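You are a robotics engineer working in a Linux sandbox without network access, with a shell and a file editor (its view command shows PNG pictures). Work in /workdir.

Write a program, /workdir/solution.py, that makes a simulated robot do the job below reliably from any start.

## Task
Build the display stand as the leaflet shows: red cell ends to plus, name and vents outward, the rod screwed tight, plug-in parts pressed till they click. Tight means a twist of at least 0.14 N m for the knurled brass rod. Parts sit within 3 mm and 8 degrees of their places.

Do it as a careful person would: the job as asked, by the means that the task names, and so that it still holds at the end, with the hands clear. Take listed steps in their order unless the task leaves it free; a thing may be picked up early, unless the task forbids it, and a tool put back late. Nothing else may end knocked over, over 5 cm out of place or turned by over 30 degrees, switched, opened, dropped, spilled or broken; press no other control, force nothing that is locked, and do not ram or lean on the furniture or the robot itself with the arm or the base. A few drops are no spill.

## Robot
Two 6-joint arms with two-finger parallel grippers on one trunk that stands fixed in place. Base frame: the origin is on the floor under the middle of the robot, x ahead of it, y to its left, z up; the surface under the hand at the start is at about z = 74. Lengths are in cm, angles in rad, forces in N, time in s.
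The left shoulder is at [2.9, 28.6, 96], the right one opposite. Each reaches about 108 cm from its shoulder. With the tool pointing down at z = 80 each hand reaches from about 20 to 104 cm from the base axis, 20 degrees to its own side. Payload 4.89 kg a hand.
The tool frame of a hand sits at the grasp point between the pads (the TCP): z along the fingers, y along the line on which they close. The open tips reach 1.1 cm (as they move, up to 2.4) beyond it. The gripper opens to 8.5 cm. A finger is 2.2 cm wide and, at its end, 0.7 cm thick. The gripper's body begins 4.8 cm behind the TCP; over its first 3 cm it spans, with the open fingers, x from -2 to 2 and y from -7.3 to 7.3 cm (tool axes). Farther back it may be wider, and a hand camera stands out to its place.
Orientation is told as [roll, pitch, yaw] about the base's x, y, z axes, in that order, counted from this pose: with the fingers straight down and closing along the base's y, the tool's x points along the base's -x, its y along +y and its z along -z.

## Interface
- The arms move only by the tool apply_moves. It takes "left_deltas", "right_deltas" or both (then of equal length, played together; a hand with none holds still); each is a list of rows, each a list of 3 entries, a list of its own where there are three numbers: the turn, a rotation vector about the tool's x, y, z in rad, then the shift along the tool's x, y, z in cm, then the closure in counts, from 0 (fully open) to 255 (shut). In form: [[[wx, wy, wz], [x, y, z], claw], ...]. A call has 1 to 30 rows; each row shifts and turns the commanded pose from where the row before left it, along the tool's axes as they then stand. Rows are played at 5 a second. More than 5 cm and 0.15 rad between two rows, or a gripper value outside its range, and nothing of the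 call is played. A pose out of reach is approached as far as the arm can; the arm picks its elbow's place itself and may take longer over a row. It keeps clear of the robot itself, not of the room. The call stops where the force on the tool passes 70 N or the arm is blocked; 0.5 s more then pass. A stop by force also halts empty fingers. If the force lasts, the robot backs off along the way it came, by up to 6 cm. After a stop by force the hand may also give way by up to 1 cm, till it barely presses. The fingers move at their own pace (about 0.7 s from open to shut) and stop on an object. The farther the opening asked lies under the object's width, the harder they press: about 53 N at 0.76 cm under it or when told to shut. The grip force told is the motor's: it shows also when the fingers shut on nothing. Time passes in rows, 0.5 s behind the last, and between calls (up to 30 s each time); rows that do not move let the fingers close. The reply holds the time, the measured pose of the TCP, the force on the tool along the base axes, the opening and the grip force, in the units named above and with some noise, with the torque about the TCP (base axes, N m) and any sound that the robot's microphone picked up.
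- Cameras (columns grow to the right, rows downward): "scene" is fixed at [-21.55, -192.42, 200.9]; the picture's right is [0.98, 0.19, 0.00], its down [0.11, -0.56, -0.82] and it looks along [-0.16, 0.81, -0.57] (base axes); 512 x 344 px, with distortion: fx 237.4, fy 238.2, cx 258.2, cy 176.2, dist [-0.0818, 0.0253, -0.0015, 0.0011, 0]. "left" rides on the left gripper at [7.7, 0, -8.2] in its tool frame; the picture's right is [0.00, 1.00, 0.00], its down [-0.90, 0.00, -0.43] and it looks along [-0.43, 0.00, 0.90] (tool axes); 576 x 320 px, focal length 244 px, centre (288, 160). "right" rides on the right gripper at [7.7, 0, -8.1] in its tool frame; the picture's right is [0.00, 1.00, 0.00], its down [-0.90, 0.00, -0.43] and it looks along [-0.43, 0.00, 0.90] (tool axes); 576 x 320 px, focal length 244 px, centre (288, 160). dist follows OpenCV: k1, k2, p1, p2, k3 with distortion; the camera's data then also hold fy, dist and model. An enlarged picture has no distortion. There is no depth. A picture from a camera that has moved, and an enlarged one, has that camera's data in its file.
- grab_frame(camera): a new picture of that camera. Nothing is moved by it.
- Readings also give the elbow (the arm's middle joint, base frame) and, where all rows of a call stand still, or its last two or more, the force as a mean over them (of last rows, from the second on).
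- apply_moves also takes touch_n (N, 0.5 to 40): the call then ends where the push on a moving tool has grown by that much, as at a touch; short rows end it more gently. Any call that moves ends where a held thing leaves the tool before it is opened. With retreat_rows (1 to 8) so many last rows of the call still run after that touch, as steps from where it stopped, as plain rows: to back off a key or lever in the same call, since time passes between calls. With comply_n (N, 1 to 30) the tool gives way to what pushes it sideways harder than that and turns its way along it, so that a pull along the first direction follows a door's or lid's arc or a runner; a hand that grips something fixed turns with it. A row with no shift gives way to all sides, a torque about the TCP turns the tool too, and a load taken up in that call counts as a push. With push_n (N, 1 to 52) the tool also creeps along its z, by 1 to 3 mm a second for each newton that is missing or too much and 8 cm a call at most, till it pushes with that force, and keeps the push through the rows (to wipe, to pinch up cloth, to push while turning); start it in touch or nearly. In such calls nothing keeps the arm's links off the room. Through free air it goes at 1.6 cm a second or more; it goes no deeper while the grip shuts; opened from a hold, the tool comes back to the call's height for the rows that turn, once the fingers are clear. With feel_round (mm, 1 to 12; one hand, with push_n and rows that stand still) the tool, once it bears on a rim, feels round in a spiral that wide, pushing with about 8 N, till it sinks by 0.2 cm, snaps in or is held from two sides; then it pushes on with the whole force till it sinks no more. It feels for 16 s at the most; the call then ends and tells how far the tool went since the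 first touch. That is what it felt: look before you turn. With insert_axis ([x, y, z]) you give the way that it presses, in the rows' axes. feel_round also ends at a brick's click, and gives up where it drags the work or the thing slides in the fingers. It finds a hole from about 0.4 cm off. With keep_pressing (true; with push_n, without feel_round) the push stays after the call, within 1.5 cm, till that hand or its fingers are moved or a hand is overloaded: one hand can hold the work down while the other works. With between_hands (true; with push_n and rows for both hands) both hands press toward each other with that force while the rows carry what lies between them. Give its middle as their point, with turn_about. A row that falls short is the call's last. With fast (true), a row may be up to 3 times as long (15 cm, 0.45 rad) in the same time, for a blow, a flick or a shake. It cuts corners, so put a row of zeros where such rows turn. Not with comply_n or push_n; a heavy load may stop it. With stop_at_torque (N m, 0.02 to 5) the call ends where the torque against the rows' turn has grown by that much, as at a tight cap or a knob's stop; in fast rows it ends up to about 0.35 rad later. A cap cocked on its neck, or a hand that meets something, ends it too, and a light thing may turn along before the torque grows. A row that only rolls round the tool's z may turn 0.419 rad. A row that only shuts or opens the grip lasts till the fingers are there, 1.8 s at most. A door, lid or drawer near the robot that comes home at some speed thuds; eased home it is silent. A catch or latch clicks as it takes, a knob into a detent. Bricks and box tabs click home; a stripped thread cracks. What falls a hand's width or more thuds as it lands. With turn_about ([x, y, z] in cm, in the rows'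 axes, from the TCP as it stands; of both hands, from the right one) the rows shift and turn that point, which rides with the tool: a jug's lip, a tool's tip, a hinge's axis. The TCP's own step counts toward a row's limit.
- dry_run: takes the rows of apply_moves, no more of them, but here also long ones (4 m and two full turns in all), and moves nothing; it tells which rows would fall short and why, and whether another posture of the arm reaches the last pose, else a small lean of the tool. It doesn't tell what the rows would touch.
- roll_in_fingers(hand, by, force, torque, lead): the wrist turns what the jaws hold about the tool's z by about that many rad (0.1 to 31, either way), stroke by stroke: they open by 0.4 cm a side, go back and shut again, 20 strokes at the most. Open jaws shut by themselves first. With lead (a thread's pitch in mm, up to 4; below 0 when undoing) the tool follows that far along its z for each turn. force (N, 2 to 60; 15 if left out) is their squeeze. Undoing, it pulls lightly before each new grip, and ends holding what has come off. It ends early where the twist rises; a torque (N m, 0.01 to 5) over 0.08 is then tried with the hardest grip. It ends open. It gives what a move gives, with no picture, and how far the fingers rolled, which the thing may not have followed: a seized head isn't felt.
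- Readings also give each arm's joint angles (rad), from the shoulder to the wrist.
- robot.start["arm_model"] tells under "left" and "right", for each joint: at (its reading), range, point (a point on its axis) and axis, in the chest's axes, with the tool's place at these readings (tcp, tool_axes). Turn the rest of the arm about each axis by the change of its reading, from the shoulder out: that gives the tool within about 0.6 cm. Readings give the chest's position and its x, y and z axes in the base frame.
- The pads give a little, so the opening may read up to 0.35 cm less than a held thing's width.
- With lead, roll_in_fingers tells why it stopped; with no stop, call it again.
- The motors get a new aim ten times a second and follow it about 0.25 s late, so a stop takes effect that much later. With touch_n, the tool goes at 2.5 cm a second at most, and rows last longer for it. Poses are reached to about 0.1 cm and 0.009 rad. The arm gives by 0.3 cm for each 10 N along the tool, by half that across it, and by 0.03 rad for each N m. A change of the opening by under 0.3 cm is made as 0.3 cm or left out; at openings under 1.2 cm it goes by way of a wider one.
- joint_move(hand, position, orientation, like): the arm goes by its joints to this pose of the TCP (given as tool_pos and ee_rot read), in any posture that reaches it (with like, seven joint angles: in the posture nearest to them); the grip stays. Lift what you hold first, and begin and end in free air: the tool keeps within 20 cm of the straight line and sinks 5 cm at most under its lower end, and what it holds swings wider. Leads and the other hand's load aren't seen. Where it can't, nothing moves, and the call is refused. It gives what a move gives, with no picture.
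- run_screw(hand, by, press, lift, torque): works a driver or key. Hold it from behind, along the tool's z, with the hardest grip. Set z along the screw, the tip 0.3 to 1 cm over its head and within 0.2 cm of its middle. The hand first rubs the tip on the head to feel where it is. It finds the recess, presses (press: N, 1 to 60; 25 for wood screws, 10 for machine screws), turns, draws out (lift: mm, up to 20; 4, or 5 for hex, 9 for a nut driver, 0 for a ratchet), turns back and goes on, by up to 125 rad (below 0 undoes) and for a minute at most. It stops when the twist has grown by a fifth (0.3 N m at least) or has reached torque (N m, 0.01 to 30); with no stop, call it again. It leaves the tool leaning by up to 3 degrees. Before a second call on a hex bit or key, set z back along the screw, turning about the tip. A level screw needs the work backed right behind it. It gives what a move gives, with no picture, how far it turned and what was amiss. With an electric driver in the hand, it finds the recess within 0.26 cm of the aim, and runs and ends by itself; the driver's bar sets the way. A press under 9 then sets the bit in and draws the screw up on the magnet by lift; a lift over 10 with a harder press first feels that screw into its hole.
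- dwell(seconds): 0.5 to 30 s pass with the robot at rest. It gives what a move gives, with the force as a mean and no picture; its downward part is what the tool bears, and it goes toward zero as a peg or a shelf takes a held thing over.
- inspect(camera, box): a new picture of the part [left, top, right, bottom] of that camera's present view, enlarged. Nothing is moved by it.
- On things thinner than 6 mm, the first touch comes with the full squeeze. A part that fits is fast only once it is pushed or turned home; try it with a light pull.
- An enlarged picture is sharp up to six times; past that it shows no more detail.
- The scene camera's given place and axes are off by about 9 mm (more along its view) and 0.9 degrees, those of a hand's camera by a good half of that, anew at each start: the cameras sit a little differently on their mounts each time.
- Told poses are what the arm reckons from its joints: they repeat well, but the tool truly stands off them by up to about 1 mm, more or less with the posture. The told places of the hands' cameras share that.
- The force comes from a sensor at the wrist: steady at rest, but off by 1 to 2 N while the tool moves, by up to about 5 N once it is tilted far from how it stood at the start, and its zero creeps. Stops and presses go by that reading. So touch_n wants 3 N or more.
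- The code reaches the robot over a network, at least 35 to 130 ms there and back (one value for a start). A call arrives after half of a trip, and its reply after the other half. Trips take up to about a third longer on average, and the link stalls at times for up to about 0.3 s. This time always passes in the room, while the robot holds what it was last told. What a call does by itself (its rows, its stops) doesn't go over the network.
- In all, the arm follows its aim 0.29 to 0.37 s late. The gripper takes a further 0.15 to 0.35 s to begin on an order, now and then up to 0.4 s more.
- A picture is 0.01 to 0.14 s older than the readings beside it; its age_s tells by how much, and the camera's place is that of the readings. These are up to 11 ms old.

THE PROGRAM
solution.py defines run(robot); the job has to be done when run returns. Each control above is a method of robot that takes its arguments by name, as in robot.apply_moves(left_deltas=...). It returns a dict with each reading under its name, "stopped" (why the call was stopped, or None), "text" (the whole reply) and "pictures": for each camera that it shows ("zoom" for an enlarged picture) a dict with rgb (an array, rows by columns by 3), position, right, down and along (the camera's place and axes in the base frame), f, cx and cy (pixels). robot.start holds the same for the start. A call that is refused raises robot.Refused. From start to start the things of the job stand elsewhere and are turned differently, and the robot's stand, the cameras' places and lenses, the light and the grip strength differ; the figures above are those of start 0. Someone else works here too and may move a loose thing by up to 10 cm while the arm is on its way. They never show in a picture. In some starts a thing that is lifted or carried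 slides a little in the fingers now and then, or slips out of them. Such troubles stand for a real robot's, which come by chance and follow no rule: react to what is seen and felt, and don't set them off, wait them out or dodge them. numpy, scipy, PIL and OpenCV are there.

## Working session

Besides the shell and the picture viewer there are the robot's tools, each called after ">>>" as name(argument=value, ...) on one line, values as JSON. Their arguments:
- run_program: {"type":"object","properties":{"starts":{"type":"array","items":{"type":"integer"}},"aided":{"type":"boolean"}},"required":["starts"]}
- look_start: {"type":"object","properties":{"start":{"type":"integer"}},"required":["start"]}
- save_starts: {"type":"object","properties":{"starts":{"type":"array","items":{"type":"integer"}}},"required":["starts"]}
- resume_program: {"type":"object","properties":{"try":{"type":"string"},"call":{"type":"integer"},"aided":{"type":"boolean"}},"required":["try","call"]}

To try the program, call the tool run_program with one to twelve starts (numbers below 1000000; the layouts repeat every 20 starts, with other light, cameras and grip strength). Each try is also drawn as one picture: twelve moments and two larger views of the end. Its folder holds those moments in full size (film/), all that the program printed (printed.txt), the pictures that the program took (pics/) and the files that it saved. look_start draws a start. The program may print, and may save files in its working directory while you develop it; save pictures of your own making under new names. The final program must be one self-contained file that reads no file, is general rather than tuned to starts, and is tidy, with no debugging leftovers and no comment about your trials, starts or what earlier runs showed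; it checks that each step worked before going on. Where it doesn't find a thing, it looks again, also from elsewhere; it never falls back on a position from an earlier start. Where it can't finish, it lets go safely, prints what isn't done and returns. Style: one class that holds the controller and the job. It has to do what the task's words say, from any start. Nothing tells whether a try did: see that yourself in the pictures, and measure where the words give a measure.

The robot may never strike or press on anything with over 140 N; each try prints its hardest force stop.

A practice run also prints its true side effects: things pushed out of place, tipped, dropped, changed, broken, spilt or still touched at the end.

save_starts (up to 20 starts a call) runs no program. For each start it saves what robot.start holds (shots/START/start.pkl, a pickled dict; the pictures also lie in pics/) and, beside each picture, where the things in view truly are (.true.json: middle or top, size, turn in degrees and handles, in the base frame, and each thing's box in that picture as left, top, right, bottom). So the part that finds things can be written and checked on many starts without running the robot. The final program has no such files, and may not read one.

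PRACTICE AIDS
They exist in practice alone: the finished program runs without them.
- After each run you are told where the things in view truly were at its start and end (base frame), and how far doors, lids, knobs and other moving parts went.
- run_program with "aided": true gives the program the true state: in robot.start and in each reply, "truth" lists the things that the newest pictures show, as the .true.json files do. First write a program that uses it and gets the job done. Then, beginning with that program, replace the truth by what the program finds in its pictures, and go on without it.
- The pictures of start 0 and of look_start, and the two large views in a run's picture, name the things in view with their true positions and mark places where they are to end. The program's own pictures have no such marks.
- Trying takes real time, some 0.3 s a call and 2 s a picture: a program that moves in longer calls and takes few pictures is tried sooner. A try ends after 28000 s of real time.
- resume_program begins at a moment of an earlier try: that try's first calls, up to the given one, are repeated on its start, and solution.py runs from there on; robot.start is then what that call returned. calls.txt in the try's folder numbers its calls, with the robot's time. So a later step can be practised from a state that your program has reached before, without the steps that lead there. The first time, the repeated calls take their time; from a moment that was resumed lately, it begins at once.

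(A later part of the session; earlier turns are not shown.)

```bash
cd /workdir/dev; cat ctrl.py see.py
```

```text
class StandBuilder:
    """Controller and job: finds the kit's parts with the hand cameras and assembles the display stand."""

    def __init__(self, robot):
        self.robot, self.reply = robot, robot.start
        self.aim = {hand: self.tool(hand) for hand in HANDS}
        self.claw = {hand: 0 for hand in HANDS}
        self.arms = {hand: self.arm_geometry(hand) for hand in HANDS}
        self.lens = {hand: np.zeros(7) for hand in HANDS}
        self.cast = {hand: np.zeros(3) for hand in HANDS}
        self.shapes = {"stand": stand_shape(), **part_shapes()}
        self.chance = np.random.default_rng(0)
        self.board = self.stand = frame((0, 0, TABLE + BOARD_THICK))
        self.boards = {}
        self.hand = "right"
        self.held = None
        self.clicked = False
        self.fixtures = np.zeros((0, 3))
        self.cloth = np.zeros((0, 3))
        self.parts = {name: Record(name=name, kind=kind, body=self.shapes[kind], pose=None, seated=False, fast=False, presses=0)
                      for name, kind in KINDS.items()}
        self.map_stand()
        self.shots = robot.start["pictures"]
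        self.mount = {hand: inverse(self.aim[hand]) @ self.told_camera(self.shots[hand]) for hand in HANDS}

    # ---- Arms

    def tool(self, hand):
        turn = Rotation.from_euler("xyz", self.reply[hand + "_ee_rot"]).as_matrix()
        return frame(self.reply[hand + "_tool_pos"], turn @ DOWN)

    def width(self, hand):
        return self.reply[hand + "_width"]

    def arm_geometry(self, hand):
        model = self.robot.start["arm_model"][hand]
        chest = frame(self.reply["chest position"], np.transpose(self.reply["chest axes"]))
        return Record(at=np.array(model["at"]), limits=np.array(model["range"]), points=carry(chest, model["point"]),
                      axes=unit(np.array(model["axis"]) @ chest[:3, :3].T), tool=self.tool(hand))

    def posture(self, hand, tool):
        """The joint angles and link corners with which an arm reaches a tool pose, or None."""
        arm = self.arms[hand]
        points, axes, pitch_axis = arm.points, arm.axes, arm.axes[1]
        length = (arm.tool[:3, 3] - points[5]) @ arm.tool[:3, 2]
        home, wrist = [pose[:3, 3] - length * pose[:3, 2] - points[0] for pose in (arm.tool, tool)]
        aside = home @ pitch_axis / np.hypot(*wrist[:2])
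        if abs(aside) > 0.7:
            return None
        pan = angle(axes[0], pitch_axis, turned(Z, np.arccos(aside)) @ wrist)
        back = turned(axes[0], -pan)
        x, z = back @ tool[:3, 0], back @ tool[:3, 2]
        hinge = np.cross(pitch_axis, z) * np.sign(np.cross(pitch_axis, arm.tool[:3, 2]) @ axes[5])
        pitch = angle(pitch_axis, axes[5], hinge)
        swing = turned(pitch_axis, pitch)
        second, first = [points[0] + back @ wrist + swing @ (points[i] - points[0] - home) for i in (5, 4)]
        upper, fore, span = [link - pitch_axis * (link @ pitch_axis)
                             for link in (points[3] - points[1], points[4] - points[3], first - points[1])]
        cosine = (span @ span - upper @ upper - fore @ fore) / (2 * np.sqrt((upper @ upper) * (fore @ fore)))
        if abs(cosine) > np.cos(LEAST_BEND):
            return None
        bend = np.arccos(cosine) - angle(pitch_axis, upper, fore)
        lift = angle(pitch_axis, upper + turned(pitch_axis, bend) @ fore, span)
        nod = angle(axes[5], arm.tool[:3, 2], swing.T @ z)
        roll = angle(axes[6], arm.tool[:3, 0], turned(axes[5], -nod) @ swing.T @ x)
        joints = arm.at + [pan, lift, 0, bend, (pitch - lift - bend) * (axes[4] @ pitch_axis), nod, roll]
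        middle = arm.limits.mean(1)
        joints = middle + (joints - middle + np.pi) % (2 * np.pi) - np.pi
        margin = np.minimum(joints - arm.limits[:, 0], arm.limits[:, 1] - joints)
        if np.delete(margin, 2).min() < 0.1 or abs(np.sin(joints[5])) < 0.35:
            return None
        elbow = points[1] + turned(pitch_axis, lift) @ (points[3] - points[1])
        corners = (np.array([elbow, first, second]) - points[0]) @ back
        return Record(joints=joints, corners=np.r_[corners, [wrist]] + points[0])

    def attitude(self, hand, joints):
        """The tool's axes at these joint angles."""
        arm = self.arms[hand]
        turn = np.eye(3)
        for axis, by in zip(arm.axes, joints - arm.at):
            turn = turn @ turned(axis, by)
        return turn @ arm.tool[:3, :3]

    def line(self, hand, start, end, stride=4.0):
        """Tool poses, one a row, along a straight line; the tool turns the way that its joints allow."""
        turn = rotvec(inverse(start) @ end)
        ends = [self.posture(hand, pose) for pose in (start, end)] if np.linalg.norm(turn) > 0.5 else [None]
        count = max(2, int(np.ceil(np.linalg.norm(end[:3, 3] - start[:3, 3]) / stride * 1.2)))
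        while True:
            shares = np.arange(1, count + 1) / count
            shares -= 0.2 * np.sin(2 * np.pi * shares) / (2 * np.pi) * (1 + 3 * (count < 5))
            turns = [self.attitude(hand, ends[0].joints + share * (ends[1].joints - ends[0].joints)) if all(ends)
                     else start[:3, :3] @ turned(turn, share) for share in shares]
            poses = [frame(start[:3, 3] + share * (end[:3, 3] - start[:3, 3]), turn)
                     for share, turn in zip(shares, turns)][:-1] + [end]
            steps = [inverse(a) @ b for a, b in zip([start] + poses, poses)]
            excess = max(max(np.linalg.norm(rotvec(step)) / 0.145, np.linalg.norm(step[:3, 3]) / 4.9) for step in steps)
            if excess < 1:
                return poses
            count = max(count + 1, int(count * excess))

    def play(self, hand, poses, **options):
        """Play tool poses as rows, and keep track of the pose that the arm aims at. True if all of them were played."""
        for first in range(0, len(poses), 30):
            path = [self.aim[hand]] + poses[first:first + 30]
            steps = [inverse(a) @ b for a, b in zip(path, path[1:])]
            rows = [[rotvec(step).tolist(), step[:3, 3].tolist(), self.claw[hand]] for step in steps]
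            self.reply = self.robot.apply_moves(**{hand + "_deltas": rows}, **options)
            self.clicked |= "snap" in self.reply["text"]
            short = self.reply["stopped"] or np.linalg.norm((self.tool(hand) - path[-1])[:3, 3]) > 0.5
            self.aim[hand] = self.tool(hand) if short else path[-1]
            self.mind_load()
            if short:
                return False
        off = inverse(self.aim[hand]) @ self.tool(hand)
        self.aim[hand] = self.aim[hand] @ frame(0.4 * off[:3, 3], 0.4 * rotvec(off))
        return True

    def mind_load(self):
        """Break off what is being done if the held part has left the fingers."""
        held = self.held
        if held and ("left the tool" in str(self.reply["stopped"]) or self.width(self.hand) < held.width - 0.45):
            held.part.pose, self.held = self.tool(self.hand) @ held.grip, None
            raise InterruptedError(f"the {held.part.name} slipped out of the fingers")

    def move(self, hand, end, stride=4.0, **options):
        return self.play(hand, self.line(hand, self.aim[hand], end, stride) + [end], **options)

    # ---- Pictures

    @staticmethod
    def told_camera(shot):
        left, _, right = np.linalg.svd(np.c_[shot["right"], shot["down"], shot["along"]])
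        return frame(shot["position"], left @ right)

    def view(self, hand, shot):
        """A picture with its camera's data, and its colours balanced on the board or the table."""
        image = cv2.GaussianBlur(shot["rgb"].astype(np.float32), (0, 0), 0.8)
        view = Record(hand=hand, image=image, told=self.told_camera(shot), told_focal=shot["f"], width=self.width(hand),
                      centre=np.array([shot["cx"], shot["cy"]]), grain=1.5)
        view.tool = view.told @ inverse(self.mount[hand])
        self.correct(view, self.lens[hand])
        tones = tone(image)
        some = tones[::4, ::4].reshape(-1, 3)
        for name in ("board", "table"):
            offsets = some - tone(SWATCHES[name][0])
            near = np.abs(offsets[:, 1:] - self.cast[hand][1:]).max(1) < 0.16
            if near.mean() > 0.08:
                self.cast[hand] = np.median(offsets[near], 0)
                break
        cells = np.int32(np.clip((tones - self.cast[hand] - TONE_LOW) / TONE_STEP + 0.5, 0, np.subtract(TONE_CELLS, 1)))
        fingers = cv2.dilate(silhouette(view, self.screens(view)[0][0], view.tool), np.ones((round(view.focal / 25) | 1,) * 2))
        cells = np.where(fingers, -1, np.ravel_multi_index(np.moveaxis(cells, -1, 0), TONE_CELLS))
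        view.tones, view.level = np.pad(cells, 1, constant_values=-1), self.cast[hand][0]
        return view

    @staticmethod
    def correct(view, lens):
        view.pose, view.focal = view.told @ frame(lens[:3], lens[3:6]), view.told_focal * (1 + lens[6])

    def camera(self, hand, tool):
        """What a hand's camera would be at a tool pose."""
        shot = self.shots[hand]
        view = Record(told=tool @ self.mount[hand], told_focal=shot["f"], centre=np.array([shot["cx"], shot["cy"]]),
                      size=np.array(shot["rgb"].shape[1::-1]))
        self.correct(view, self.lens[hand])
        return view

    def enlarged(self, hand, middle, zoom):
        size = self.camera(hand, self.aim[hand]).size
        half = size / 2 / zoom
        middle = np.clip(middle, half, size - half)
        return self.robot.inspect(camera=hand, box=np.r_[middle - half, middle + half].tolist())["pictures"]["zoom"]

    def close_up(self, hand, points, margin=8):
        """An enlarged picture that holds the given points."""
        camera = self.camera(hand, self.tool(hand))
        pixels = np.clip(project(camera, points), 0, camera.size)
        zoom = np.clip((camera.size / (np.ptp(pixels, axis=0) + 2 * margin)).min(), 1.05, 5)
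        return self.view(hand, self.enlarged(hand, (pixels.min(0) + pixels.max(0)) / 2, zoom))

    def panorama(self, hand):
        """The camera's whole view at twice its size, put together from four enlarged pictures."""
        size = self.camera(hand, self.aim[hand]).size
        return self.stitched([self.view(hand, self.enlarged(hand, size * [column, row], 2))
                              for row in (0.25, 0.75) for column in (0.25, 0.75)])

    @staticmethod
    def stitched(tiles):
        def joined(pieces):
            return np.vstack([np.hstack(pieces[:2]), np.hstack(pieces[2:])])

        view = tiles[0]
        view.image = joined([tile.image * np.float32(np.exp(view.level - tile.level)) for tile in tiles])
        view.tones = np.pad(joined([tile.tones[1:-1, 1:-1] for tile in tiles]), 1, constant_values=-1)
        return view

    # ---- Seeing

    def ground(self, points):
        """The height of the board or the table under the points."""
        local = carry(inverse(self.board), points)
        inside = np.all([(local[..., i] > low) & (local[..., i] < high) for i, (low, high) in enumerate(BOARD)], 0)
        return self.board[2, 3] - BOARD_THICK * ~inside

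    def map_stand(self):
        """Note how high the stand is at each place, as far as it is built."""
        self.relief = np.full((240, 240), -np.inf, np.float32)
        outlines = [carry(inverse(self.stand) @ pose, solid.corners) for solids, pose in self.standing() for solid in solids]
        for corners in sorted(outlines, key=lambda corners: corners[:, 2].max()):
            cv2.fillConvexPoly(self.relief, cv2.convexHull(np.int32(10 * corners[:, :2] + 120)), corners[:, 2].max())

    def support(self, points):
        """The height of the ground or the stand under the points."""
        cells = np.clip(np.int32(10 * carry(inverse(self.stand), points) + 120), 0, 239)
        return np.maximum(self.ground(points), self.stand[2, 3] + self.relief[cells[..., 1], cells[..., 0]])

    def rested(self, body, poses, level=None):
        """The poses, lowered or raised till the body touches what is under it."""
        points = body.cloud[::1 + len(body.cloud) // 150] @ poses[:, :3, :3].transpose(0, 2, 1) + poses[:, None, :3, 3]
        poses[:, 2, 3] -= (points[..., 2] - (level or self.support)(points)).min(1)
        return poses

    def search(self, body, views, seeds, shift, turn, resting=False, rounds=10, keep=10, axes=np.eye(3)):
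        """Climb from the best seeds to the poses whose colours fit the views best. Gives poses and merits, best first."""
        def merit(poses):
            total = sum(evidence(body, poses, view)[0] for view in views) / len(views)
            middles = poses[:, :3] @ np.r_[body.middle, 1]
            return total / body.shown.sum(1).mean() - resting * 0.1 * (middles[:, 2] - self.stand[2, 3]) / body.radius

        poses = self.rested(body, seeds) if resting else seeds
        poses = poses[np.argsort(-merit(poses))[:keep]]
        for size in 0.75 ** np.arange(rounds):
            noise = self.chance.normal(size=(len(poses), 30, 6)) * np.r_[shift, turn] * size
            noise *= self.chance.random(noise.shape) < 0.6
            noise[:, 0] = 0
            tried, noise = np.repeat(poses, 30, 0), noise.reshape(-1, 2, 3) @ axes.T
            middles = tried[:, :3] @ np.r_[body.middle, 1] + noise[:, 0]
            tried[:, :3, :3] = Rotation.from_rotvec(noise[:, 1]).as_matrix() @ tried[:, :3, :3]
            tried[:, :3, 3] = middles - tried[:, :3, :3] @ body.middle
            merits = merit(self.rested(body, tried) if resting else tried).reshape(-1, 30)
            poses = tried[merits.argmax(1) + 30 * np.arange(len(poses))]
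        order = np.argsort(-merits.max(1))
        return poses[order], merits.max(1)[order]

    def screens(self, view):
        return [(gripper(round(view.width, 1))[:6], view.tool)]

    def fit(self, body, pose, views, play, reaches=(0.25, 0.15, 0.08, 0.05, 0.05), screens=(), lens=None, axes=np.eye(3)):
        """Move a body till its edges lie on those in the views. Play is how far it may be off, along and about the
        axes. With a lens, that is fitted too. Gives the pose and the share of its edges that were found."""
        change = np.r_[np.zeros(6), np.zeros(7) if lens is None else lens]
        basis = block_diag(axes, axes, np.eye(7))
        stiffness = basis * np.r_[play, LENS_PLAY * (1e-6 if lens is None else 1)] ** -2.0 @ basis.T
        middle, first, share = carry(pose, body.middle), pose, 0.0
        for reach in reaches:
            slopes, misses, clarity, weights, widths = [], [], [], [], []
            for view in views:
                index = outline(body, pose, view, [*screens, *self.screens(view)])
                if len(index) < 10:
                    continue
                points = carry(pose, body.points[index])
                local = carry(inverse(view.pose), points)
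                span = max(2, round(reach * view.focal / np.median(local[:, 2])))
                found, normals, weight = seek_edges(view, points, body.tangents[index] @ pose[:3, :3].T, span)
                offsets = (normals * local[:, :2]).sum(1) / local[:, 2]
                pull = np.c_[normals, -offsets] * view.focal / local[:, 2:]
                push = pull @ view.pose[:3, :3].T
                slopes.append(np.c_[push, np.cross(points - middle - change[:3], push), -pull, -np.cross(local, pull), offsets * view.focal])
                misses.append(((project(view, points) - found) * normals).sum(1))
                clarity.append(weight)
                weights.append(weight * min(1, 60 / len(index)))
                widths.append(np.full(len(index), 0.3 + span / 5))
            if not slopes:
                break
            slopes, misses, clarity, weights, widths = map(np.concatenate, (slopes, misses, clarity, weights, widths))
            step = np.zeros(13)
            for _ in range(6):
                trust = weights / (1 + ((misses + slopes @ step) / widths) ** 2) ** 1.5 / widths ** 2
                step = -np.linalg.solve(slopes.T @ (slopes * trust[:, None]) + stiffness, slopes.T @ (trust * misses) + stiffness @ change)
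            change += step
            share = np.mean((np.abs(misses + slopes @ step) < 0.6 + widths) * clarity)
            pose = frame(middle + change[:3], change[3:6]) @ frame(-middle) @ first
            if lens is not None:
                lens[:] = change[6:]
                for view in views:
                    self.correct(view, lens)
        return pose, share

    def patches(self, view, colour, size):
        """Where the view shows patches of a colour of about that size: points just above the ground."""
        cells = view.tones[1:-1, 1:-1]
        odds = np.where(cells >= 0, ODDS[COLOURS.index(colour), cells], -1)
        scale = size * view.focal / (view.pose[2, 3] - self.stand[2, 3])
        smooth = cv2.blur(odds, (round(scale) | 1,) * 2, borderType=cv2.BORDER_REPLICATE)
        count, _, stats, middles = cv2.connectedComponentsWithStats(np.uint8(smooth > max(0.0, smooth.max() - 0.9)))
        middles = middles[1:][np.argsort(-stats[1:, 4])[:8]]
        rays = np.c_[(middles - view.centre) / view.focal, np.ones(len(middles))] @ view.pose[:3, :3].T
        return view.pose[:3, 3] + rays * ((self.stand[2, 3] + 1 - view.pose[2, 3]) / rays[:, 2:])

    def calibrate(self, hand, views, pose):
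        """Fit a camera's mount and focal length, and the stand's pose, to views of the stand from several sides."""
        body, rows, places = self.shapes["stand"], [np.c_[np.zeros((3, 3)), 0.1 * np.eye(3)]], [np.zeros(3)]
        for view in views:
            guesses = self.search(body, [view], np.array([pose] * 5), [0.8, 0.8, 0.8], [0, 0, 0.02], rounds=12)[0]
            guess, _ = max((self.fit(body, guess, [view], [0.5, 0.5, 0.5, 0.01, 0.01, 0.02], (0.5, 0.3, 0.2, 0.1, 0.05))
                            for guess in guesses), key=lambda pair: pair[1])
            places.append(guess[:3, 3])
            rows.append(np.c_[np.eye(3), -view.told[:3, :3]])
        solved = np.linalg.lstsq(np.vstack(rows), np.concatenate(places), rcond=None)[0]
        self.lens[hand][:3] += solved[3:]
        for view in views:
            self.correct(view, self.lens[hand])
        return self.fit(body, frame(solved[:3], rotvec(guess) * Z), views, [0.5, 0.5, 0.5, 1e-4, 1e-4, 0.02],
                        (0.4, 0.3, 0.2, 0.12, 0.08, 0.05, 0.05), lens=self.lens[hand])

    def guesses(self, kind, views, spot, doubt):
        """Poses in which a loose part may lie near a spot, going by its colours: some for each way that it can rest."""
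        body, found = self.shapes[kind], []
        spots = spot + doubt * np.array([(x, y, 0) for x in (-1, 0, 1) for y in (-1, 0, 1)])
        for up in RESTS[kind]:
            turns = Rotation.from_rotvec(np.outer(np.arange(24) * np.pi / 12, Z)) * Rotation.align_vectors(Z, up)[0]
            seeds = np.tile(np.eye(4), (len(spots), len(turns), 1, 1))
            seeds[..., :3, :3] = turns.as_matrix()
            seeds[..., :3, 3] = spots[:, None] - turns.apply(body.middle)
            for tilt in (0, min(0.25, 0.8 / body.radius)):
                found += list(self.search(body, views, seeds.reshape(-1, 4, 4), [0.3 + doubt / 2] * 2 + [0], [tilt, tilt, 0.2], True, keep=4)[0][:2])
        return found

    def match(self, body, pose, views):
        """How well a body's colours fit the views at a pose, from -1 to 1."""
        right, shown = np.sum([evidence(body, pose[None], view) for view in views], 0)[:, 0]
        return right / max(shown, 0.3 * body.shown.sum(1).mean())

    @staticmethod
    def holes_seen(body, pose, views):
        """Above zero where a body's holes look dark in the views that should show them, below zero where they don't."""
        total = 0.0
        for view, hole in product(views, [solid for solid in body.solids if solid.flat]):
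            middle, eye = hole.corners.mean(0), carry(inverse(pose), view.pose[:3, 3])
            if unit(eye - middle) @ hole.normals[-1] > 0.25 and not hidden(body.solids, middle[None], eye)[0]:
                inside, around = [brightness(view, carry(pose, middle + size * (hole.corners - middle))) for size in (0.5, 1.5)]
                total += np.clip(around - inside, 0, 0.25) - 0.1
        return total

    def rated(self, body, pose, views, reaches=(0.25, 0.15, 0.08, 0.05, 0.05)):
        """A loose body's pose fitted to the edges, after how well it then explains the views: about 1 is good."""
        pose, share = self.fit(body, pose, views, [0.2, 0.2, 0.2, 0.1, 0.1, 0.1], reaches, self.standing())
        high, low = [self.rested(body, pose[None].copy(), level)[0, 2, 3] for level in (self.support, self.ground)]
        amiss = max(0, pose[2, 3] - high - 0.25, low - pose[2, 3] - 0.25)
        rating = share + 0.4 * self.match(body, pose, views) - amiss + 0.02 * pose[2, 2]
        return Record(pose=pose, rating=rating)

    def identify(self, kind, views, spot, hints=()):
        """The pose of a loose part from close views, with its rating. Hints are poses that it may have."""
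        body = self.shapes[kind]
        poses = [*hints, *self.guesses(kind, views, spot, 0.15 * body.radius)]
        best = max((self.rated(body, pose, views) for pose in poses), key=lambda found: found.rating)
        alike = [best.pose @ frame(body.middle, turn) @ frame(-body.middle) for turn in [0 * Z, *LOOKALIKES.get(kind, [])]]
        best = max((self.rated(body, pose, views, (0.15, 0.08, 0.05, 0.04)) for pose in alike),
                   key=lambda found: found.rating + self.holes_seen(body, found.pose, views))
        upright = abs(best.pose[2, :3]).argmax()
        up = best.pose[:3, upright] * np.sign(best.pose[2, upright])
        if up[2] > np.cos(0.05):
            middle = carry(best.pose, body.middle)
            level = frame(middle, np.cross(up, Z)) @ frame(-middle) @ best.pose
            best.pose = self.fit(body, level, views, [0.1, 0.1, 0.05, 1e-4, 1e-4, 0.05], (0.08, 0.05, 0.04))[0]
        return best

    @staticmethod
    def blank(view, solids, pose):
        """Take what is explained out of a view."""
        covered = cv2.dilate(silhouette(view, solids, pose), np.ones((round(view.focal / 150) | 1,) * 2))
        view.tones[1:-1, 1:-1][covered > 0] = -1

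    @staticmethod
    def cells_at(view, points):
        column, row = np.clip(project(view, points) + 1, 0, np.subtract(view.tones.shape[::-1], 1)).astype(int).T
        return view.tones[row, column]

    def spot_stand(self, views):
        body, found = self.shapes["stand"], []
        for spot in thinned(np.concatenate([self.patches(view, "brown", 5) for view in views]), 4):
            seeds = np.array([frame(spot + [x, y, -1], heading * Z) for x in (-3, 0, 3) for y in (-6, -3, 0, 3, 6) for heading in (-0.5, 0, 0.5)])
            poses, merits = self.search(body, views, seeds, [1.5, 1.5, 0], [0, 0, 0.15], keep=2)
            found.append((merits[0], poses[0]))
        pose = max(found, key=lambda pair: pair[0], default=(0, None))[1]
        return pose if pose is not None and self.match(body, pose, views) > 0.3 else None

    def spot(self, kind, views):
        """Where wide views may show a loose part of a kind: poses with their merits, the likeliest first."""
        body, spots, found = self.shapes[kind], [], []
        for spot in np.concatenate([self.patches(view, *SIGNS[kind]) for view in views]):
            local = carry(inverse(self.board), spot)
            if (np.abs(local[:2] + [5, 0]) < [40, 62]).all() and all(np.linalg.norm(spot - other) > 1.5 for other in spots):
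                spots.append(spot)
        for spot in spots:
            ring = spot + body.radius * 0.7 * np.array([0 * X, X, -X, Y, -Y])
            seen = [np.mean(self.cells_at(view, ring) >= 0) / np.linalg.norm(view.pose[:3, 3] - spot) for view in views]
            near = [views[i] for i in np.argsort(seen)[::-1][:3] if seen[i] > 0]
            for pose in self.guesses(kind, near, spot, min(1.2, 0.3 * body.radius)) if near else []:
                if self.match(body, pose, near) > -0.2:
                    found.append(self.rated(body, pose, near, (0.4, 0.3, 0.2)))
                    found[-1].rating *= max(np.mean(self.cells_at(view, carry(pose, body.skin)) >= 0) for view in near) ** 0.5
        return sorted(found, key=lambda each: -each.rating)

    def spot_cloth(self, views):
        """Points on top of any heap of cloth beside the board."""
        grid = np.stack(np.meshgrid(np.arange(-40, 45, 1.0), np.arange(-80, 80, 1.0), 0.0, indexing="ij"), -1)
        points = carry(self.board, grid.reshape(-1, 3))
        cells = np.array([self.cells_at(view, points) for view in views])
        odds = np.where(cells >= 0, ODDS[COLOURS.index("cloth"), cells], np.inf).min(0)
        cloth = np.uint8((odds > 0) & np.isfinite(odds) & (self.ground(points) < self.board[2, 3])).reshape(grid.shape[:2])
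        cloth = cv2.morphologyEx(cv2.morphologyEx(cloth, cv2.MORPH_CLOSE, np.ones((3, 3))), cv2.MORPH_OPEN, np.ones((3, 3)))
        heights = np.minimum(1.6 * cv2.distanceTransform(cloth, cv2.DIST_L2, 3), 14).ravel()
        return (points + np.outer(heights, Z))[heights > 0]
```

```bash
cd /workdir/dev; cat plan.py
```

```text
    # ---- Planning

    def obstacles(self, but=None):
        """Points on all that stands about, but for one part."""
        known = [part for part in self.parts.values() if part.pose is not None and part is not but]
        clouds = [carry(self.board, self.fixtures), carry(self.stand, self.shapes["stand"].cloud), self.cloth]
        return np.concatenate(clouds + [carry(part.pose, part.body.cloud) for part in known])

    def room(self, tool, width, cloud, load=None):
        """The least gap that a hand and its load leave to the ground and the obstacles, beyond a small margin."""
        solids = gripper(round(width, 1))
        margins = np.where(np.arange(len(solids)) < 4, 0.08, 0.45)
        corners = carry(tool, np.concatenate([solid.corners for solid in solids]))
        least = (corners[:, 2] - self.ground(corners) - np.repeat(margins, [len(solid.corners) for solid in solids])).min()
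        if least < 0:
            return least
        local = carry(inverse(tool), cloud)
        near = local[(np.abs(local - [2.2, 0, -10]) < [9.7, 9.2, 14]).all(1)]
        for solid, margin in zip(solids, margins):
            least = min(least, gap(solid, near).min(initial=9) - margin)
        if load:
            local = carry(inverse(load.grip), local)
            near = local[np.linalg.norm(local - load.part.body.middle, axis=1) < load.part.body.radius + 2]
            corners = carry(tool @ load.grip, load.part.body.corners)
            least = min(least, (corners[:, 2] - self.ground(corners)).min(), *[gap(solid, near).min(initial=9) for solid in load.part.body.solids])
        return min(least, 1.5)

    def reaches(self, hand, tool, cloud):
        """Whether an arm can take a pose with its forearm and wrist well clear of everything."""
        posture = self.posture(hand, tool)
        if not posture:
            return False
        links = np.concatenate([np.linspace(a, b, 4) for a, b in zip(posture.corners, posture.corners[1:])])
        tall = cloud[cloud[:, 2] > links[:, 2].min() - 9]
        return links[:, 2].min() > self.stand[2, 3] + 10 and (np.linalg.norm(tall[:, None] - links, axis=2) > 8.5).all()

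    def route(self, hand, goal):
        """Tool poses that lead clear of everything to a goal: straight if possible, else over the top."""
        start, cloud, width = self.aim[hand], self.obstacles(), max(self.width(hand), OPEN * (1 - self.claw[hand] / 255))
        need = min(1.2, *[self.room(tool, width, cloud, self.held) - 0.1 for tool in (start, goal)])
        low = min(start[2, 3], goal[2, 3])
        for inward, rise in product((0, 8, 18), (0, 4, 8, 12, 17, 23, 30)):
            stops = [start]
            for tool in (start, goal) if rise else ():
                above = raised(tool, max(0, low + rise - tool[2, 3]))
                stops.append(frame(-inward * unit(tool[:3, 3] * [1, 1, 0]) * (not self.posture(hand, above))) @ above)
            stops.append(goal)
            legs = [self.line(hand, a, b, 2.5 if self.held else 4.0) for a, b in zip(stops, stops[1:]) if not np.allclose(a, b)]
            poses = [pose for leg in legs for pose in leg]
            if all(self.reaches(hand, pose, cloud) and self.room(pose, width, cloud, self.held) > need for pose in poses[:-1]):
                return poses + [goal]
        return None

    def vantage(self, hand, points, eye, attitudes=ATTITUDES):
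        """A tool pose that puts the camera at the eye with the points in view, or None."""
        cloud, best, most = self.obstacles(), None, 0.6
        for yaw, pitch in attitudes:
            turn = turned(Z, yaw) @ turned(Y, pitch) @ DOWN
            tool = frame(eye - turn @ self.mount[hand][:3, 3], turn)
            camera = self.camera(hand, tool)
            seen = (np.abs(project(camera, points) - camera.centre) < camera.centre * 0.97).all(1)
            seen &= ~hidden(gripper(OPEN)[:6], carry(inverse(tool), points), self.mount[hand][:3, 3], 0.4)
            if seen.mean() > most and self.reaches(hand, tool, cloud) and self.room(tool, OPEN, cloud) > 1.2:
                best, most = tool, seen.mean() + 0.1
        return best

    def access(self, hand, part, pose, grasp, cloud, rise):
        """The best way to have a part in a grasp at a pose: with room to come and go, empty and loaded, or None."""
        tools = pose @ np.array(SYMMETRIES[part.kind]) @ grasp.pose
        costs = 1.5 * (1 + tools[:, 2, 2]) + 0.06 * (1 + tools[:, 0, 0]) + 3 * tools[:, 2, 1] ** 2
        usable = (tools[:, 2, 2] < -0.3) & (np.abs(tools[:, 2, 1]) < 0.5)
        best, enough, whole = None, np.inf, np.r_[cloud, carry(pose, part.body.cloud)]
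        for tool, cost in [(tools[i], costs[i]) for i in np.argsort(costs) if usable[i]]:
            if cost >= enough:
                break
            checks = [(tool, grasp.width + 0.8, cloud), (tool, grasp.width, cloud)]
            checks += [(backed(tool, by), grasp.width + 0.8, whole) for by in (0, 1.5, 3, APPROACH)]
            checks += [(raised(tool, by), grasp.width, cloud) for by in np.linspace(1.5, rise, 3)]
            rooms = list(takewhile(lambda room: room > 0, (self.room(*check) for check in checks)))
            if len(rooms) < len(checks):
                continue
            cost += 0.3 * np.exp(-min(rooms[:2] + rooms[-3:]) / 0.3)
            if cost < enough and all(self.reaches(hand, each, cloud) for each in (tool, backed(tool, APPROACH), raised(tool, rise))):
                best, enough = Record(tool=tool, cost=cost), cost
        return best

    def reacher(self, hand, part, pose, rise):
        """A function that tells, and remembers, the access to a part at a pose for the number of a grasp."""
        cloud = self.obstacles(part)
        cloud = cloud[np.linalg.norm(cloud[:, :2] - pose[:2, 3], axis=1) < 45]
        return lru_cache(None)(lambda number: self.access(hand, part, pose, grasps(part.kind)[number], cloud, rise))

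    @staticmethod
    def transfer(hand, part, source, target, seating):
        """The best grasp that has access at both ends of a move, or None."""
        best = None
        for number, grasp in enumerate(grasps(part.kind)):
            if best and grasp.cost > best.cost:
                break
            if (grasp.seats or not seating) and source(number) and target(number):
                take, give = source(number), target(number)
                if not best or grasp.cost + take.cost + give.cost < best.cost:
                    best = Record(hand=hand, grasp=grasp, take=take.tool, give=give.tool, seating=seating,
                                  cost=grasp.cost + take.cost + give.cost)
        return best

    def free_spots(self, part):
        """Level places with room around them, the handiest first."""
        grid = carry(self.board, [(x, y, 0) for x in np.arange(-30, 16, 2) for y in np.arange(-40, 41, 2)])
        ring = (part.body.radius + 0.5) * np.array([X, -X, Y, -Y]) * (0.5 if part.kind == "rod" else 1)
        heights = np.array([self.ground(grid + offset) for offset in ring])
        grid[:, 2] = heights[0]
        cloud = self.obstacles(part)
        space = cKDTree(cloud[cloud[:, 2] > self.stand[2, 3] + 0.1, :2]).query(grid[:, :2])[0] - part.body.radius
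        cost = 0.08 * np.linalg.norm(grid - carry(self.stand, -12 * X), axis=1) + 0.05 * np.linalg.norm(grid - part.pose[:3, 3], axis=1)
        order = np.argsort(cost - np.minimum(space, 8))
        spots = []
        for spot in grid[order][((np.ptp(heights, axis=0) == 0) & (space > 1) & (grid[:, 0] > NEAREST))[order]]:
            if all(np.linalg.norm(spot - other) > 9 for other in spots):
                spots.append(spot)
        return spots[:4]

    def next_step(self, hand, part, pose, depth, seats):
        """A transfer that seats a part, or sets it down so that it can be seated after at most so many more."""
        source = self.reacher(hand, part, pose, LIFT)
        if depth == 0:
            return self.transfer(hand, part, source, seats[hand], True)
        ups = (pose @ np.array(SYMMETRIES[part.kind]))[:, 2, :3]
        rests = sorted(unit(np.array(RESTS[part.kind][1:], float).reshape(-1, 3)), key=lambda rest: -(ups @ rest).max())
        for spot, rest in product(self.free_spots(part), [Z] if depth == 1 else rests[:2]):
            steps = []
            for spin in SPINS[::24 if part.kind in ROUND and rest[2] > 0.9 else 2]:
                turn = spin[:3, :3] @ Rotation.align_vectors(Z, rest)[0].as_matrix()
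                target = self.rested(part.body, frame(spot - turn @ part.body.middle, turn)[None])[0]
                steps.append((self.transfer(hand, part, source, self.reacher(hand, part, target, LIFT), False), target))
            for step, target in sorted([pair for pair in steps if pair[0]], key=lambda pair: pair[0].cost)[:6]:
                if any(self.next_step(each, part, target, depth - 1, seats) for each in sorted(HANDS, key=lambda each: each != hand)):
                    return step
        return None

    def plan(self, part):
        """The first transfer on the shortest way to a part's seat, or None."""
        seats = {hand: self.reacher(hand, part, self.seat(part), SEATS[part.name][2] + HOVER) for hand in HANDS}
        if not any(seats[hand](number) for number, grasp in enumerate(grasps(part.kind)) if grasp.seats for hand in HANDS):
            return None
        steps = (self.next_step(hand, part, part.pose, depth, seats)
                 for depth, hand in product(range(3), sorted(HANDS, key=lambda each: each != self.hand)))
        return next(filter(None, steps), None)

    def seat(self, part):
        host, pose, _ = SEATS[part.name]
        return (self.stand if host == "stand" else self.parts[host].pose) @ pose
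```

```bash
cd /workdir/dev; cat job.py
```

```text
    # ---- Going about

    def go(self, goal):
        """Take the working hand to a goal by a clear route. True if it got there."""
        poses = self.route(self.hand, goal)
        return bool(poses) and self.play(self.hand, poses)

    def park(self):
        if np.linalg.norm(self.aim[self.hand] - PARKED[self.hand]) > 1 and not (self.go(PARKED[self.hand]) or self.go(PARKED[self.hand])):
            raise RuntimeError(f"the {self.hand} hand finds no way aside")

    def use(self, hand):
        """Make a hand the working one. Each arm reckons places a little differently, so all poses go over to its reckoning."""
        if hand != self.hand:
            self.park()
            board = self.boards.get(hand, self.board)
            self.shift(board @ inverse(self.board), [part for part in self.parts.values() if part.pose is not None])
            self.hand, self.board = hand, board

    def shift(self, change, parts):
        self.stand = change @ self.stand
        for part in parts:
            part.pose = change @ part.pose

    def jaws(self, opening):
        self.claw[self.hand] = int(np.clip(round(255 * (1 - opening / OPEN)), 0, 255))
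        self.play(self.hand, [self.aim[self.hand]])

    def creep(self, goal, stride, force):
        """Move in a straight line till the goal or a touch. Gives the distance that is left."""
        start = self.aim[self.hand]
        shift, turn = goal[:3, 3] - start[:3, 3], rotvec(inverse(start) @ goal)
        count = int(max(np.linalg.norm(shift) / stride, np.linalg.norm(turn) / 0.05)) + 1
        poses = [frame(start[:3, 3] + share * shift, start[:3, :3] @ turned(turn, share)) for share in np.arange(1, count + 1) / count]
        self.play(self.hand, poses + [goal], touch_n=force)
        return (goal - self.tool(self.hand))[:3, 3] @ unit(shift)

    # ---- Looking about

    def look_from(self, points, eyes, attitudes=ATTITUDES):
        """Bring the camera to the first of the eyes from which it can see the points. True if there is one."""
        for eye in eyes:
            tool = self.vantage(self.hand, points, eye, attitudes)
            if tool is not None and self.go(tool):
                return True
        return False

    def overview(self, spot, pitch=0.0):
        """A wide view from high over a spot, or from as near to that as the arm gets: a list of one view or none."""
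        eyes = [spot * [1, 1, 0] - back * unit(spot * [1, 1, 0]) + (TABLE + 46) * Z for back in range(0, 30, 3)]
        attitudes = [(0, pitch)]
        ahead = turned(Y, pitch) @ DOWN @ self.mount[self.hand][:3, 2]
        return next(([self.panorama(self.hand)] for eye in eyes if self.look_from(eye + 30 * ahead[None], [eye], attitudes)), [])

    def survey(self):
        """Find the stand, calibrate both cameras on it, and find all else."""
        views, found = [], None
        for hand, side in zip(HANDS, (1, -1)):
            self.use(hand)
            own = []
            for spot in [(58, 20 * side, 0), (75, 0, 0), (50, -15 * side, 0), (70, 45 * side, 0)]:
                own += self.overview(np.array(spot, float), 0.44)
                found = self.spot_stand(own) if found is None else self.stand
                if found is not None:
                    break
            else:
                raise RuntimeError("the stand's floor is nowhere to be seen")
            self.board, self.stand, self.fixtures = found, found, fixture_points()
            own += self.overview(carry(self.stand, (-9, 27 * side, 0)))
            self.cloth = self.spot_cloth(views + own)
            self.board = self.stand = self.boards[hand] = self.gauge(own)
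            views += own
        for name, place in RACK.items():
            self.parts[name].pose = self.board @ frame([*place, 0])
        self.explain(views)
        for kind in SIGNS:
            for part in self.parts.values():
                if part.kind == kind and part.pose is None:
                    spots = self.spot(kind, views)
                    if spots and spots[0].rating > 0.3:
                        part.pose = spots[0].pose
                        self.explain(views)

    def gauge(self, wide):
        """Calibrate the working hand's camera on the stand. Gives the stand's pose."""
        body, close = self.shapes["stand"], []
        corners = carry(self.stand, body.corners)
        for yaw, pitch, azimuth, slant in GAUGING:
            for less in (0, 0.1, 0.2, 0.3, 0.45):
                eye = self.stand[:3, 3] + 2 * Z + 27 * bearing(azimuth, slant + less)
                if self.look_from(corners, [eye], [(yaw, pitch - less)]):
                    close.append(self.close_up(self.hand, corners))
                    break
        for _ in range(4):
            self.lens[self.hand][:] = 0
            for view in close + wide:
                self.correct(view, self.lens[self.hand])
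            pose, share = self.calibrate(self.hand, close, self.stand)
            if share > 0.7:
                for view in wide:
                    self.correct(view, self.lens[self.hand])
                return self.fit(body, pose, close + wide, [0.5, 0.5, 0.5, 1e-4, 1e-4, 0.02], (0.3, 0.2, 0.12, 0.08, 0.05, 0.05),
                                lens=self.lens[self.hand])[0]
        raise RuntimeError(f"the {self.hand} camera does not make out the stand")

    def explain(self, views, but=None):
        """Take all that is known out of the views."""
        for view in views:
            self.blank(view, self.shapes["stand"].solids, self.stand)
            self.blank(view, [LEAFLET, LABEL], self.board)
            for part in self.parts.values():
                if part.pose is not None and part is not but:
                    self.blank(view, part.body.solids, part.pose)

    def study(self, part, pose, hints=()):
        """Look closely from two sides or more at a place where a part may be. Gives its pose there with a rating."""
        middle, radius = carry(pose, part.body.middle), part.body.radius
        points = middle + (0.8 * radius + 0.7) * np.array([X, -X, Y, -Y, Z * min(1, 2 / radius)])
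        views, found = [], Record(pose=pose, rating=0.0)
        for azimuth, slant in SIDES:
            eyes = [middle + (24 + radius / 2) * bearing(np.pi + (azimuth - np.pi) * (1 - less), slant + less / 2) for less in (0, 0.2, 0.4)]
            eyes = [eye for eye in eyes if self.shows(part.body, pose, eye)]
            if self.look_from(points, eyes):
                views.append(self.close_up(self.hand, points))
                if len(views) % 2 == 0:
                    found = self.identify(part.kind, views, middle, hints)
                    if found.rating > 0.75 or found.rating < 0.35 or len(views) == 4:
                        break
        return found

    def shows(self, body, pose, eye):
        """Whether the stand leaves most of a body open to an eye."""
        points = carry(pose, body.skin[(body.outward @ pose[:3, :3].T) @ (eye - pose[:3, 3]) > 0])
        covered = [hidden(solids, carry(inverse(place), points), carry(inverse(place), eye)) for solids, place in self.standing()]
        return np.any(covered, 0).mean() < 0.5

    def standing(self, but=None):
        """The solids of the stand and of the parts in it, with their poses."""
        seated = [(part.body.solids, part.pose) for part in self.parts.values() if part.seated and part is not but]
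        return [(self.shapes["stand"].solids, self.stand)] + seated

    def find(self, part):
        """Measure a loose part's pose; if it isn't where it was, look around for it."""
        best, last = Record(rating=0.0), self.stand[:3, 3]
        if part.pose is not None:
            last, hints = part.pose[:3, 3], [part.pose]
            likely = self.rested(part.body, part.pose[None].copy())[0]
            if np.linalg.norm((last - self.seat(part)[:3, 3])[:2]) < 1.5:
                hints += [raised(self.seat(part), by) for by in np.arange(0, SEATS[part.name][2] + 0.3, 0.3)]
                likely = raised(self.seat(part), SEATS[part.name][2] / 4)
            best = self.study(part, likely, hints)
        for spot in [last, last - 12 * X, *carry(self.board, [(-9, 27, 0), (-9, -27, 0), (-25, 0, 0)])]:
            if best.rating > 0.65:
                break
            self.use(self.nearer_hand(spot))
            views = self.overview(spot + 8 * X)
            self.explain(views, part)
            places = []
            for guess in self.spot(part.kind, views):
                middle = carry(guess.pose, part.body.middle)
                if best.rating <= 0.65 and guess.rating > 0.3 and len(places) < 2 and all(np.linalg.norm(middle - other) > 3 for other in places):
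                    places.append(middle)
                    best = max(best, self.study(part, guess.pose), key=lambda found: found.rating)
        if best.rating < 0.5:
            raise RuntimeError(f"the {part.name} is nowhere to be seen")
        part.pose = best.pose

    def nearer_hand(self, spot):
        aside = (spot - self.board[:3, 3])[1] * (1 if self.hand == "left" else -1)
        return self.hand if aside > -6 else HANDS[self.hand == "left"]

    def glance(self, part, play=(0.1, 0.1, 0.03, 0.002, 0.002, 0.02)):
        """Check from where the hand is that a part still lies there, and refine its pose. True if it does."""
        view = self.close_up(self.hand, carry(part.pose, part.body.corners), 12)
        pose, share = self.fit(part.body, part.pose, [view], play, (0.2, 0.12, 0.08, 0.05), self.standing(part))
        if share + 0.4 * self.match(part.body, pose, [view]) < 0.5:
            return False
        part.pose = pose
        return True

    def refit_host(self, part):
        """Measure from where the hand is the pose of what is to carry a part. True if it was made out."""
        host = self.parts.get(SEATS[part.name][0])
        body, pose = (host.body, host.pose) if host else (self.shapes["stand"], self.stand)
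        screens = self.standing(host)[host is None:]
        if self.held:
            screens.append((part.body.solids, self.tool(self.hand) @ self.held.grip))
        view = self.close_up(self.hand, carry(pose, body.corners))
        play = [0.1, 0.1, 0.05, 0.01, 0.01, 0.02] if host else [0.15, 0.15, 0.03, 1e-4, 1e-4, 0.01]
        found, share = self.fit(body, pose, [view], play, (0.35, 0.2, 0.12, 0.08, 0.05, 0.04), screens)
        if share > 0.5 and host:
            host.pose = found
        elif share > 0.5:
            self.shift(found @ inverse(self.stand), [part for part in self.parts.values() if part.seated])
        return share > 0.5

    def height_in_seat(self, part):
        """How far a part stands above its seat, or None if it isn't in line with it."""
        seat = self.seat(part)
        shift = carry(part.pose, part.body.middle) - carry(seat, part.body.middle)
        twist = min(np.linalg.norm(rotvec(inverse(seat) @ part.pose @ turn)) for turn in SYMMETRIES[part.kind])
        return shift[2] if np.hypot(*shift[:2]) < 0.28 and twist < 0.18 else None

    def is_home(self, part):
        height = self.height_in_seat(part)
        return height is not None and height < 0.2 and (part.fast or part.kind not in (*PLUG_INS, "rod"))

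    # ---- Handling

    def weigh_up(self):
        """Measure how the held part sits between the fingers, in which it may have slid."""
        held, tool = self.held, self.tool(self.hand)
        body, pose = held.part.body, tool @ held.grip
        view = self.close_up(self.hand, carry(pose, body.corners), 25)
        down = unit(tool[2, 1] * tool[:3, 1] - Z)
        axes = np.c_[np.cross(tool[:3, 1], down), tool[:3, 1], down]
        pads, fits = carry(tool, 1.5 * Z), []
        for slide, turn in [(0, 0), *product((0.1, 0.35, 0.6, 0.9), (0, -0.15, 0.15))]:
            start = frame(pads + slide * down, turn * tool[:3, 1]) @ frame(-pads) @ pose
            play = [0.06, 0.05, 0.2, 0.01, 0.1, 0.01] if slide else [0.04, 0.05, 0.04, 0.01, 0.003, 0.01]
            found, share = self.fit(body, start, [view], play, (0.2, 0.12, 0.08, 0.05, 0.04), axes=axes)
            fits.append((share + 0.3 * self.match(body, found, [view]) - 0.06 * (slide > 0), found))
        held.grip = inverse(view.tool) @ max(fits, key=lambda pair: pair[0])[1]

    def close_in(self, part, tool, width):
        """Bring the open fingers to a pose at a part, checking on the way that it is still there. True if they got there."""
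        planned, cloud = inverse(part.pose) @ tool, self.obstacles(part)
        spare = next((spare for spare in (2.0, 1.4) if self.room(tool, width + spare, cloud) > 0), 0.8)
        self.jaws(width and width + spare)
        if not self.go(backed(tool, APPROACH)) or not self.glance(part):
            return False
        tool = part.pose @ planned
        if self.creep(backed(tool, 0.8), 0.45, 8) < 0.3 and self.creep(tool, 0.15, 5) < 0.2 and self.glance(part):
            return True
        self.move(self.hand, backed(tool, APPROACH), 1.2)
        return False

    def pick(self, part, step):
        """Take a part as planned and lift it. True if the hand holds it."""
        hand, width, planned = self.hand, step.grasp.width, inverse(part.pose) @ step.take
        if not self.close_in(part, step.take, width):
            return False
        grip = inverse(self.tool(hand)) @ part.pose
        self.jaws(width - 1)
        if abs(self.width(hand) - width + 0.1) > 0.4:
            self.jaws(width + 1.4)
            self.move(hand, backed(self.aim[hand], APPROACH), 1.2)
            return False
        self.held = Record(part=part, grip=frame(-Y * (grip @ planned)[1, 3]) @ grip, width=width)
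        height = self.height_in_seat(part)
        lift = LIFT + 1.5 * (part.name in RACK) if height is None else SEATS[part.name][2] - height + 2
        part.fast, part.presses = False, 0
        self.move(hand, raised(self.aim[hand], lift), 1.2)
        self.weigh_up()
        return True

    def release(self):
        held, self.held = self.held, None
        held.part.pose = self.tool(self.hand) @ held.grip
        self.jaws(held.width + 0.8)
        self.move(self.hand, backed(self.aim[self.hand], APPROACH), 1.2)

    def set_down(self, goal):
        """Put the held part on the ground at a pose, if there is a way there."""
        if self.go(raised(goal @ inverse(self.held.grip), LIFT)):
            self.weigh_up()
            tool = goal @ inverse(self.held.grip)
            if self.creep(raised(tool, 0.5), 0.45, 6) < 0.3:
                self.creep(raised(tool, -0.3), 0.08, 3)
            self.release()

    def let_go(self):
        """Put the held part back where it was, or else lower it onto whatever is under it."""
        self.set_down(self.held.part.pose)
        if self.held:
            lowest = carry(self.tool(self.hand) @ self.held.grip, self.held.part.body.corners)[:, 2].min()
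            self.creep(raised(self.aim[self.hand], TABLE - lowest), 0.3, 4)
            self.release()

    def settle(self, tool):
        """Come down to a pose, if need be several times, till the held part stands truly over its place."""
        corners = carry(self.held.grip, self.held.part.body.corners)
        self.move(self.hand, tool, 1.0)
        for _ in range(4):
            if np.abs(carry(self.tool(self.hand), corners) - carry(tool, corners))[:, :2].max() > 0.045:
                self.play(self.hand, [raised(tool, 0.4), raised(tool, 0.2), tool, tool])

    def push(self, force, rows=8, **options):
        """Push straight down with a force. True once something has clicked."""
        hand = self.hand
        self.play(hand, [self.aim[hand]] * rows, push_n=force, insert_axis=(-Z @ self.aim[hand][:3, :3]).tolist(), **options)
        self.aim[hand] = raised(self.tool(hand), -GIVE * max(0, self.reply[hand + "_force"][2]))
        return self.clicked

    def ease(self):
        self.move(self.hand, self.tool(self.hand))

    def height_over(self, tool):
        return (self.tool(self.hand) - tool)[2, 3]

    def slide_home(self, tool):
        """Lower the held part along its guides, giving way to them."""
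        stalls = 0
        while self.height_over(tool) > 0.25 and stalls < 4:
            before = self.height_over(tool)
            self.push(6 + 2 * stalls, int(min(30, 6 + 7 * before)), comply_n=1)
            if before - self.height_over(tool) < 0.1:
                stalls += 1
                if stalls == 2:
                    self.push(10, feel_round=2)
        self.ease()

    def plug_in(self, tool):
        """Press the held part down, harder and harder, till it clicks. True if it did."""
        self.clicked = False
        if not self.push(4, comply_n=1) and not any(self.push(force) for force in (20, 35, 50)):
            self.ease()
            if self.height_over(tool) > 0.2:
                self.push(50, feel_round=2.5)
        self.ease()
        return self.clicked

    def screw(self):
        """Turn the rod between the fingers till it is tight. True if it is."""
        for _ in range(4):
            self.reply = self.robot.roll_in_fingers(hand=self.hand, by=20, force=30, torque=TWIST, lead=1.25)
            self.aim[self.hand] = self.tool(self.hand)
            if self.reply["stopped"]:
                break
        return "torque asked" in str(self.reply["stopped"])

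    def insert(self, part, goal):
        """Bring the held part over its seat, if there is a way there, and put it in."""
        variant, entry = inverse(self.seat(part)) @ goal, SEATS[part.name][2]
        if not self.go(raised(goal @ inverse(self.held.grip), entry + HOVER)):
            return
        self.weigh_up()
        self.refit_host(part)
        tool = self.seat(part) @ variant @ inverse(self.held.grip)
        self.settle(raised(tool, entry + 0.35))
        if part.kind in PLUG_INS:
            part.fast = self.plug_in(tool)
        elif part.kind == "rod":
            self.push(4, 12, comply_n=1)
            self.ease()
            part.fast = self.screw()
        else:
            self.slide_home(tool)
        self.release()
        released, part.pose = part.pose, self.seat(part) @ variant
        if not self.glance(part, (0.06, 0.06, 0.2, 0.02, 0.02, 0.02)):
            part.pose = raised(released, 0.3)

    def fasten(self, part):
        """Go back to a part that stands in its seat, and screw it tight or press it home with the finger tips."""
        top = part.body.corners[part.body.corners[:, 2] > part.body.corners[:, 2].max() - 0.02].mean(0)
        tips = Record(pose=frame(top + (finger_reach(0) + 0.3) * Z, DOWN), width=0)
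        grasp = grasps("rod")[0] if part.kind == "rod" else tips
        part.presses += 1
        part.pose = raised(self.seat(part), self.height_in_seat(part))
        way = self.access(self.hand, part, part.pose, grasp, self.obstacles(part), 1.5)
        if way and self.close_in(part, way.tool, grasp.width):
            if part.kind == "rod":
                part.fast = self.screw()
            else:
                self.clicked = False
                part.fast = self.push(5) or any(self.push(force) for force in (25, 40, 52)) or self.reply[self.hand + "_force"][2] > 45
                self.ease()
            self.jaws(grasp.width and grasp.width + 0.8)
            self.move(self.hand, backed(self.aim[self.hand], APPROACH), 1.2)

    # ---- The job

    def advance(self, part):
        """Look where a part is, and take the next step with it."""
        self.use(self.hand if part.pose is None else self.nearer_hand(part.pose[:3, 3]))
        self.find(part)
        if self.is_home(part):
            return
        if self.height_in_seat(part) is not None and part.kind in (*PLUG_INS, "rod") and part.presses < 2:
            return self.fasten(part)
        step = self.plan(part)
        if step and step.hand != self.hand:
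            self.use(step.hand)
            self.find(part)
            step = self.plan(part)
        if not step:
            raise RuntimeError(f"no grip suits the {part.name} as it lies")
        self.use(step.hand)
        if step.seating and part.kind == "lid" and self.go(raised(step.give, SEATS["lid"][2] + HOVER + 3)):
            self.refit_host(part)
            step = self.plan(part)
        goal = step.give @ inverse(step.take) @ part.pose
        if self.pick(part, step):
            if step.seating:
                self.insert(part, goal)
            else:
                self.set_down(goal)
        if self.held:
            self.let_go()

    def install(self, part):
        for _ in range(12):
            try:
                self.advance(part)
            except InterruptedError as slip:
                print(f"Trouble: {slip}.")
                self.move(self.hand, raised(self.aim[self.hand], 5), 1.2)
                continue
            if self.is_home(part):
                part.seated = True
                return self.map_stand()
        raise RuntimeError(f"the {part.name} does not go in")

    def work(self):
        try:
            if not self.boards:
                self.survey()
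            for part in self.parts.values():
                if not part.seated:
                    self.install(part)
            self.park()
        except RuntimeError as trouble:
            print("Stopped:", trouble)


def run(robot):
    StandBuilder(robot).work()
```

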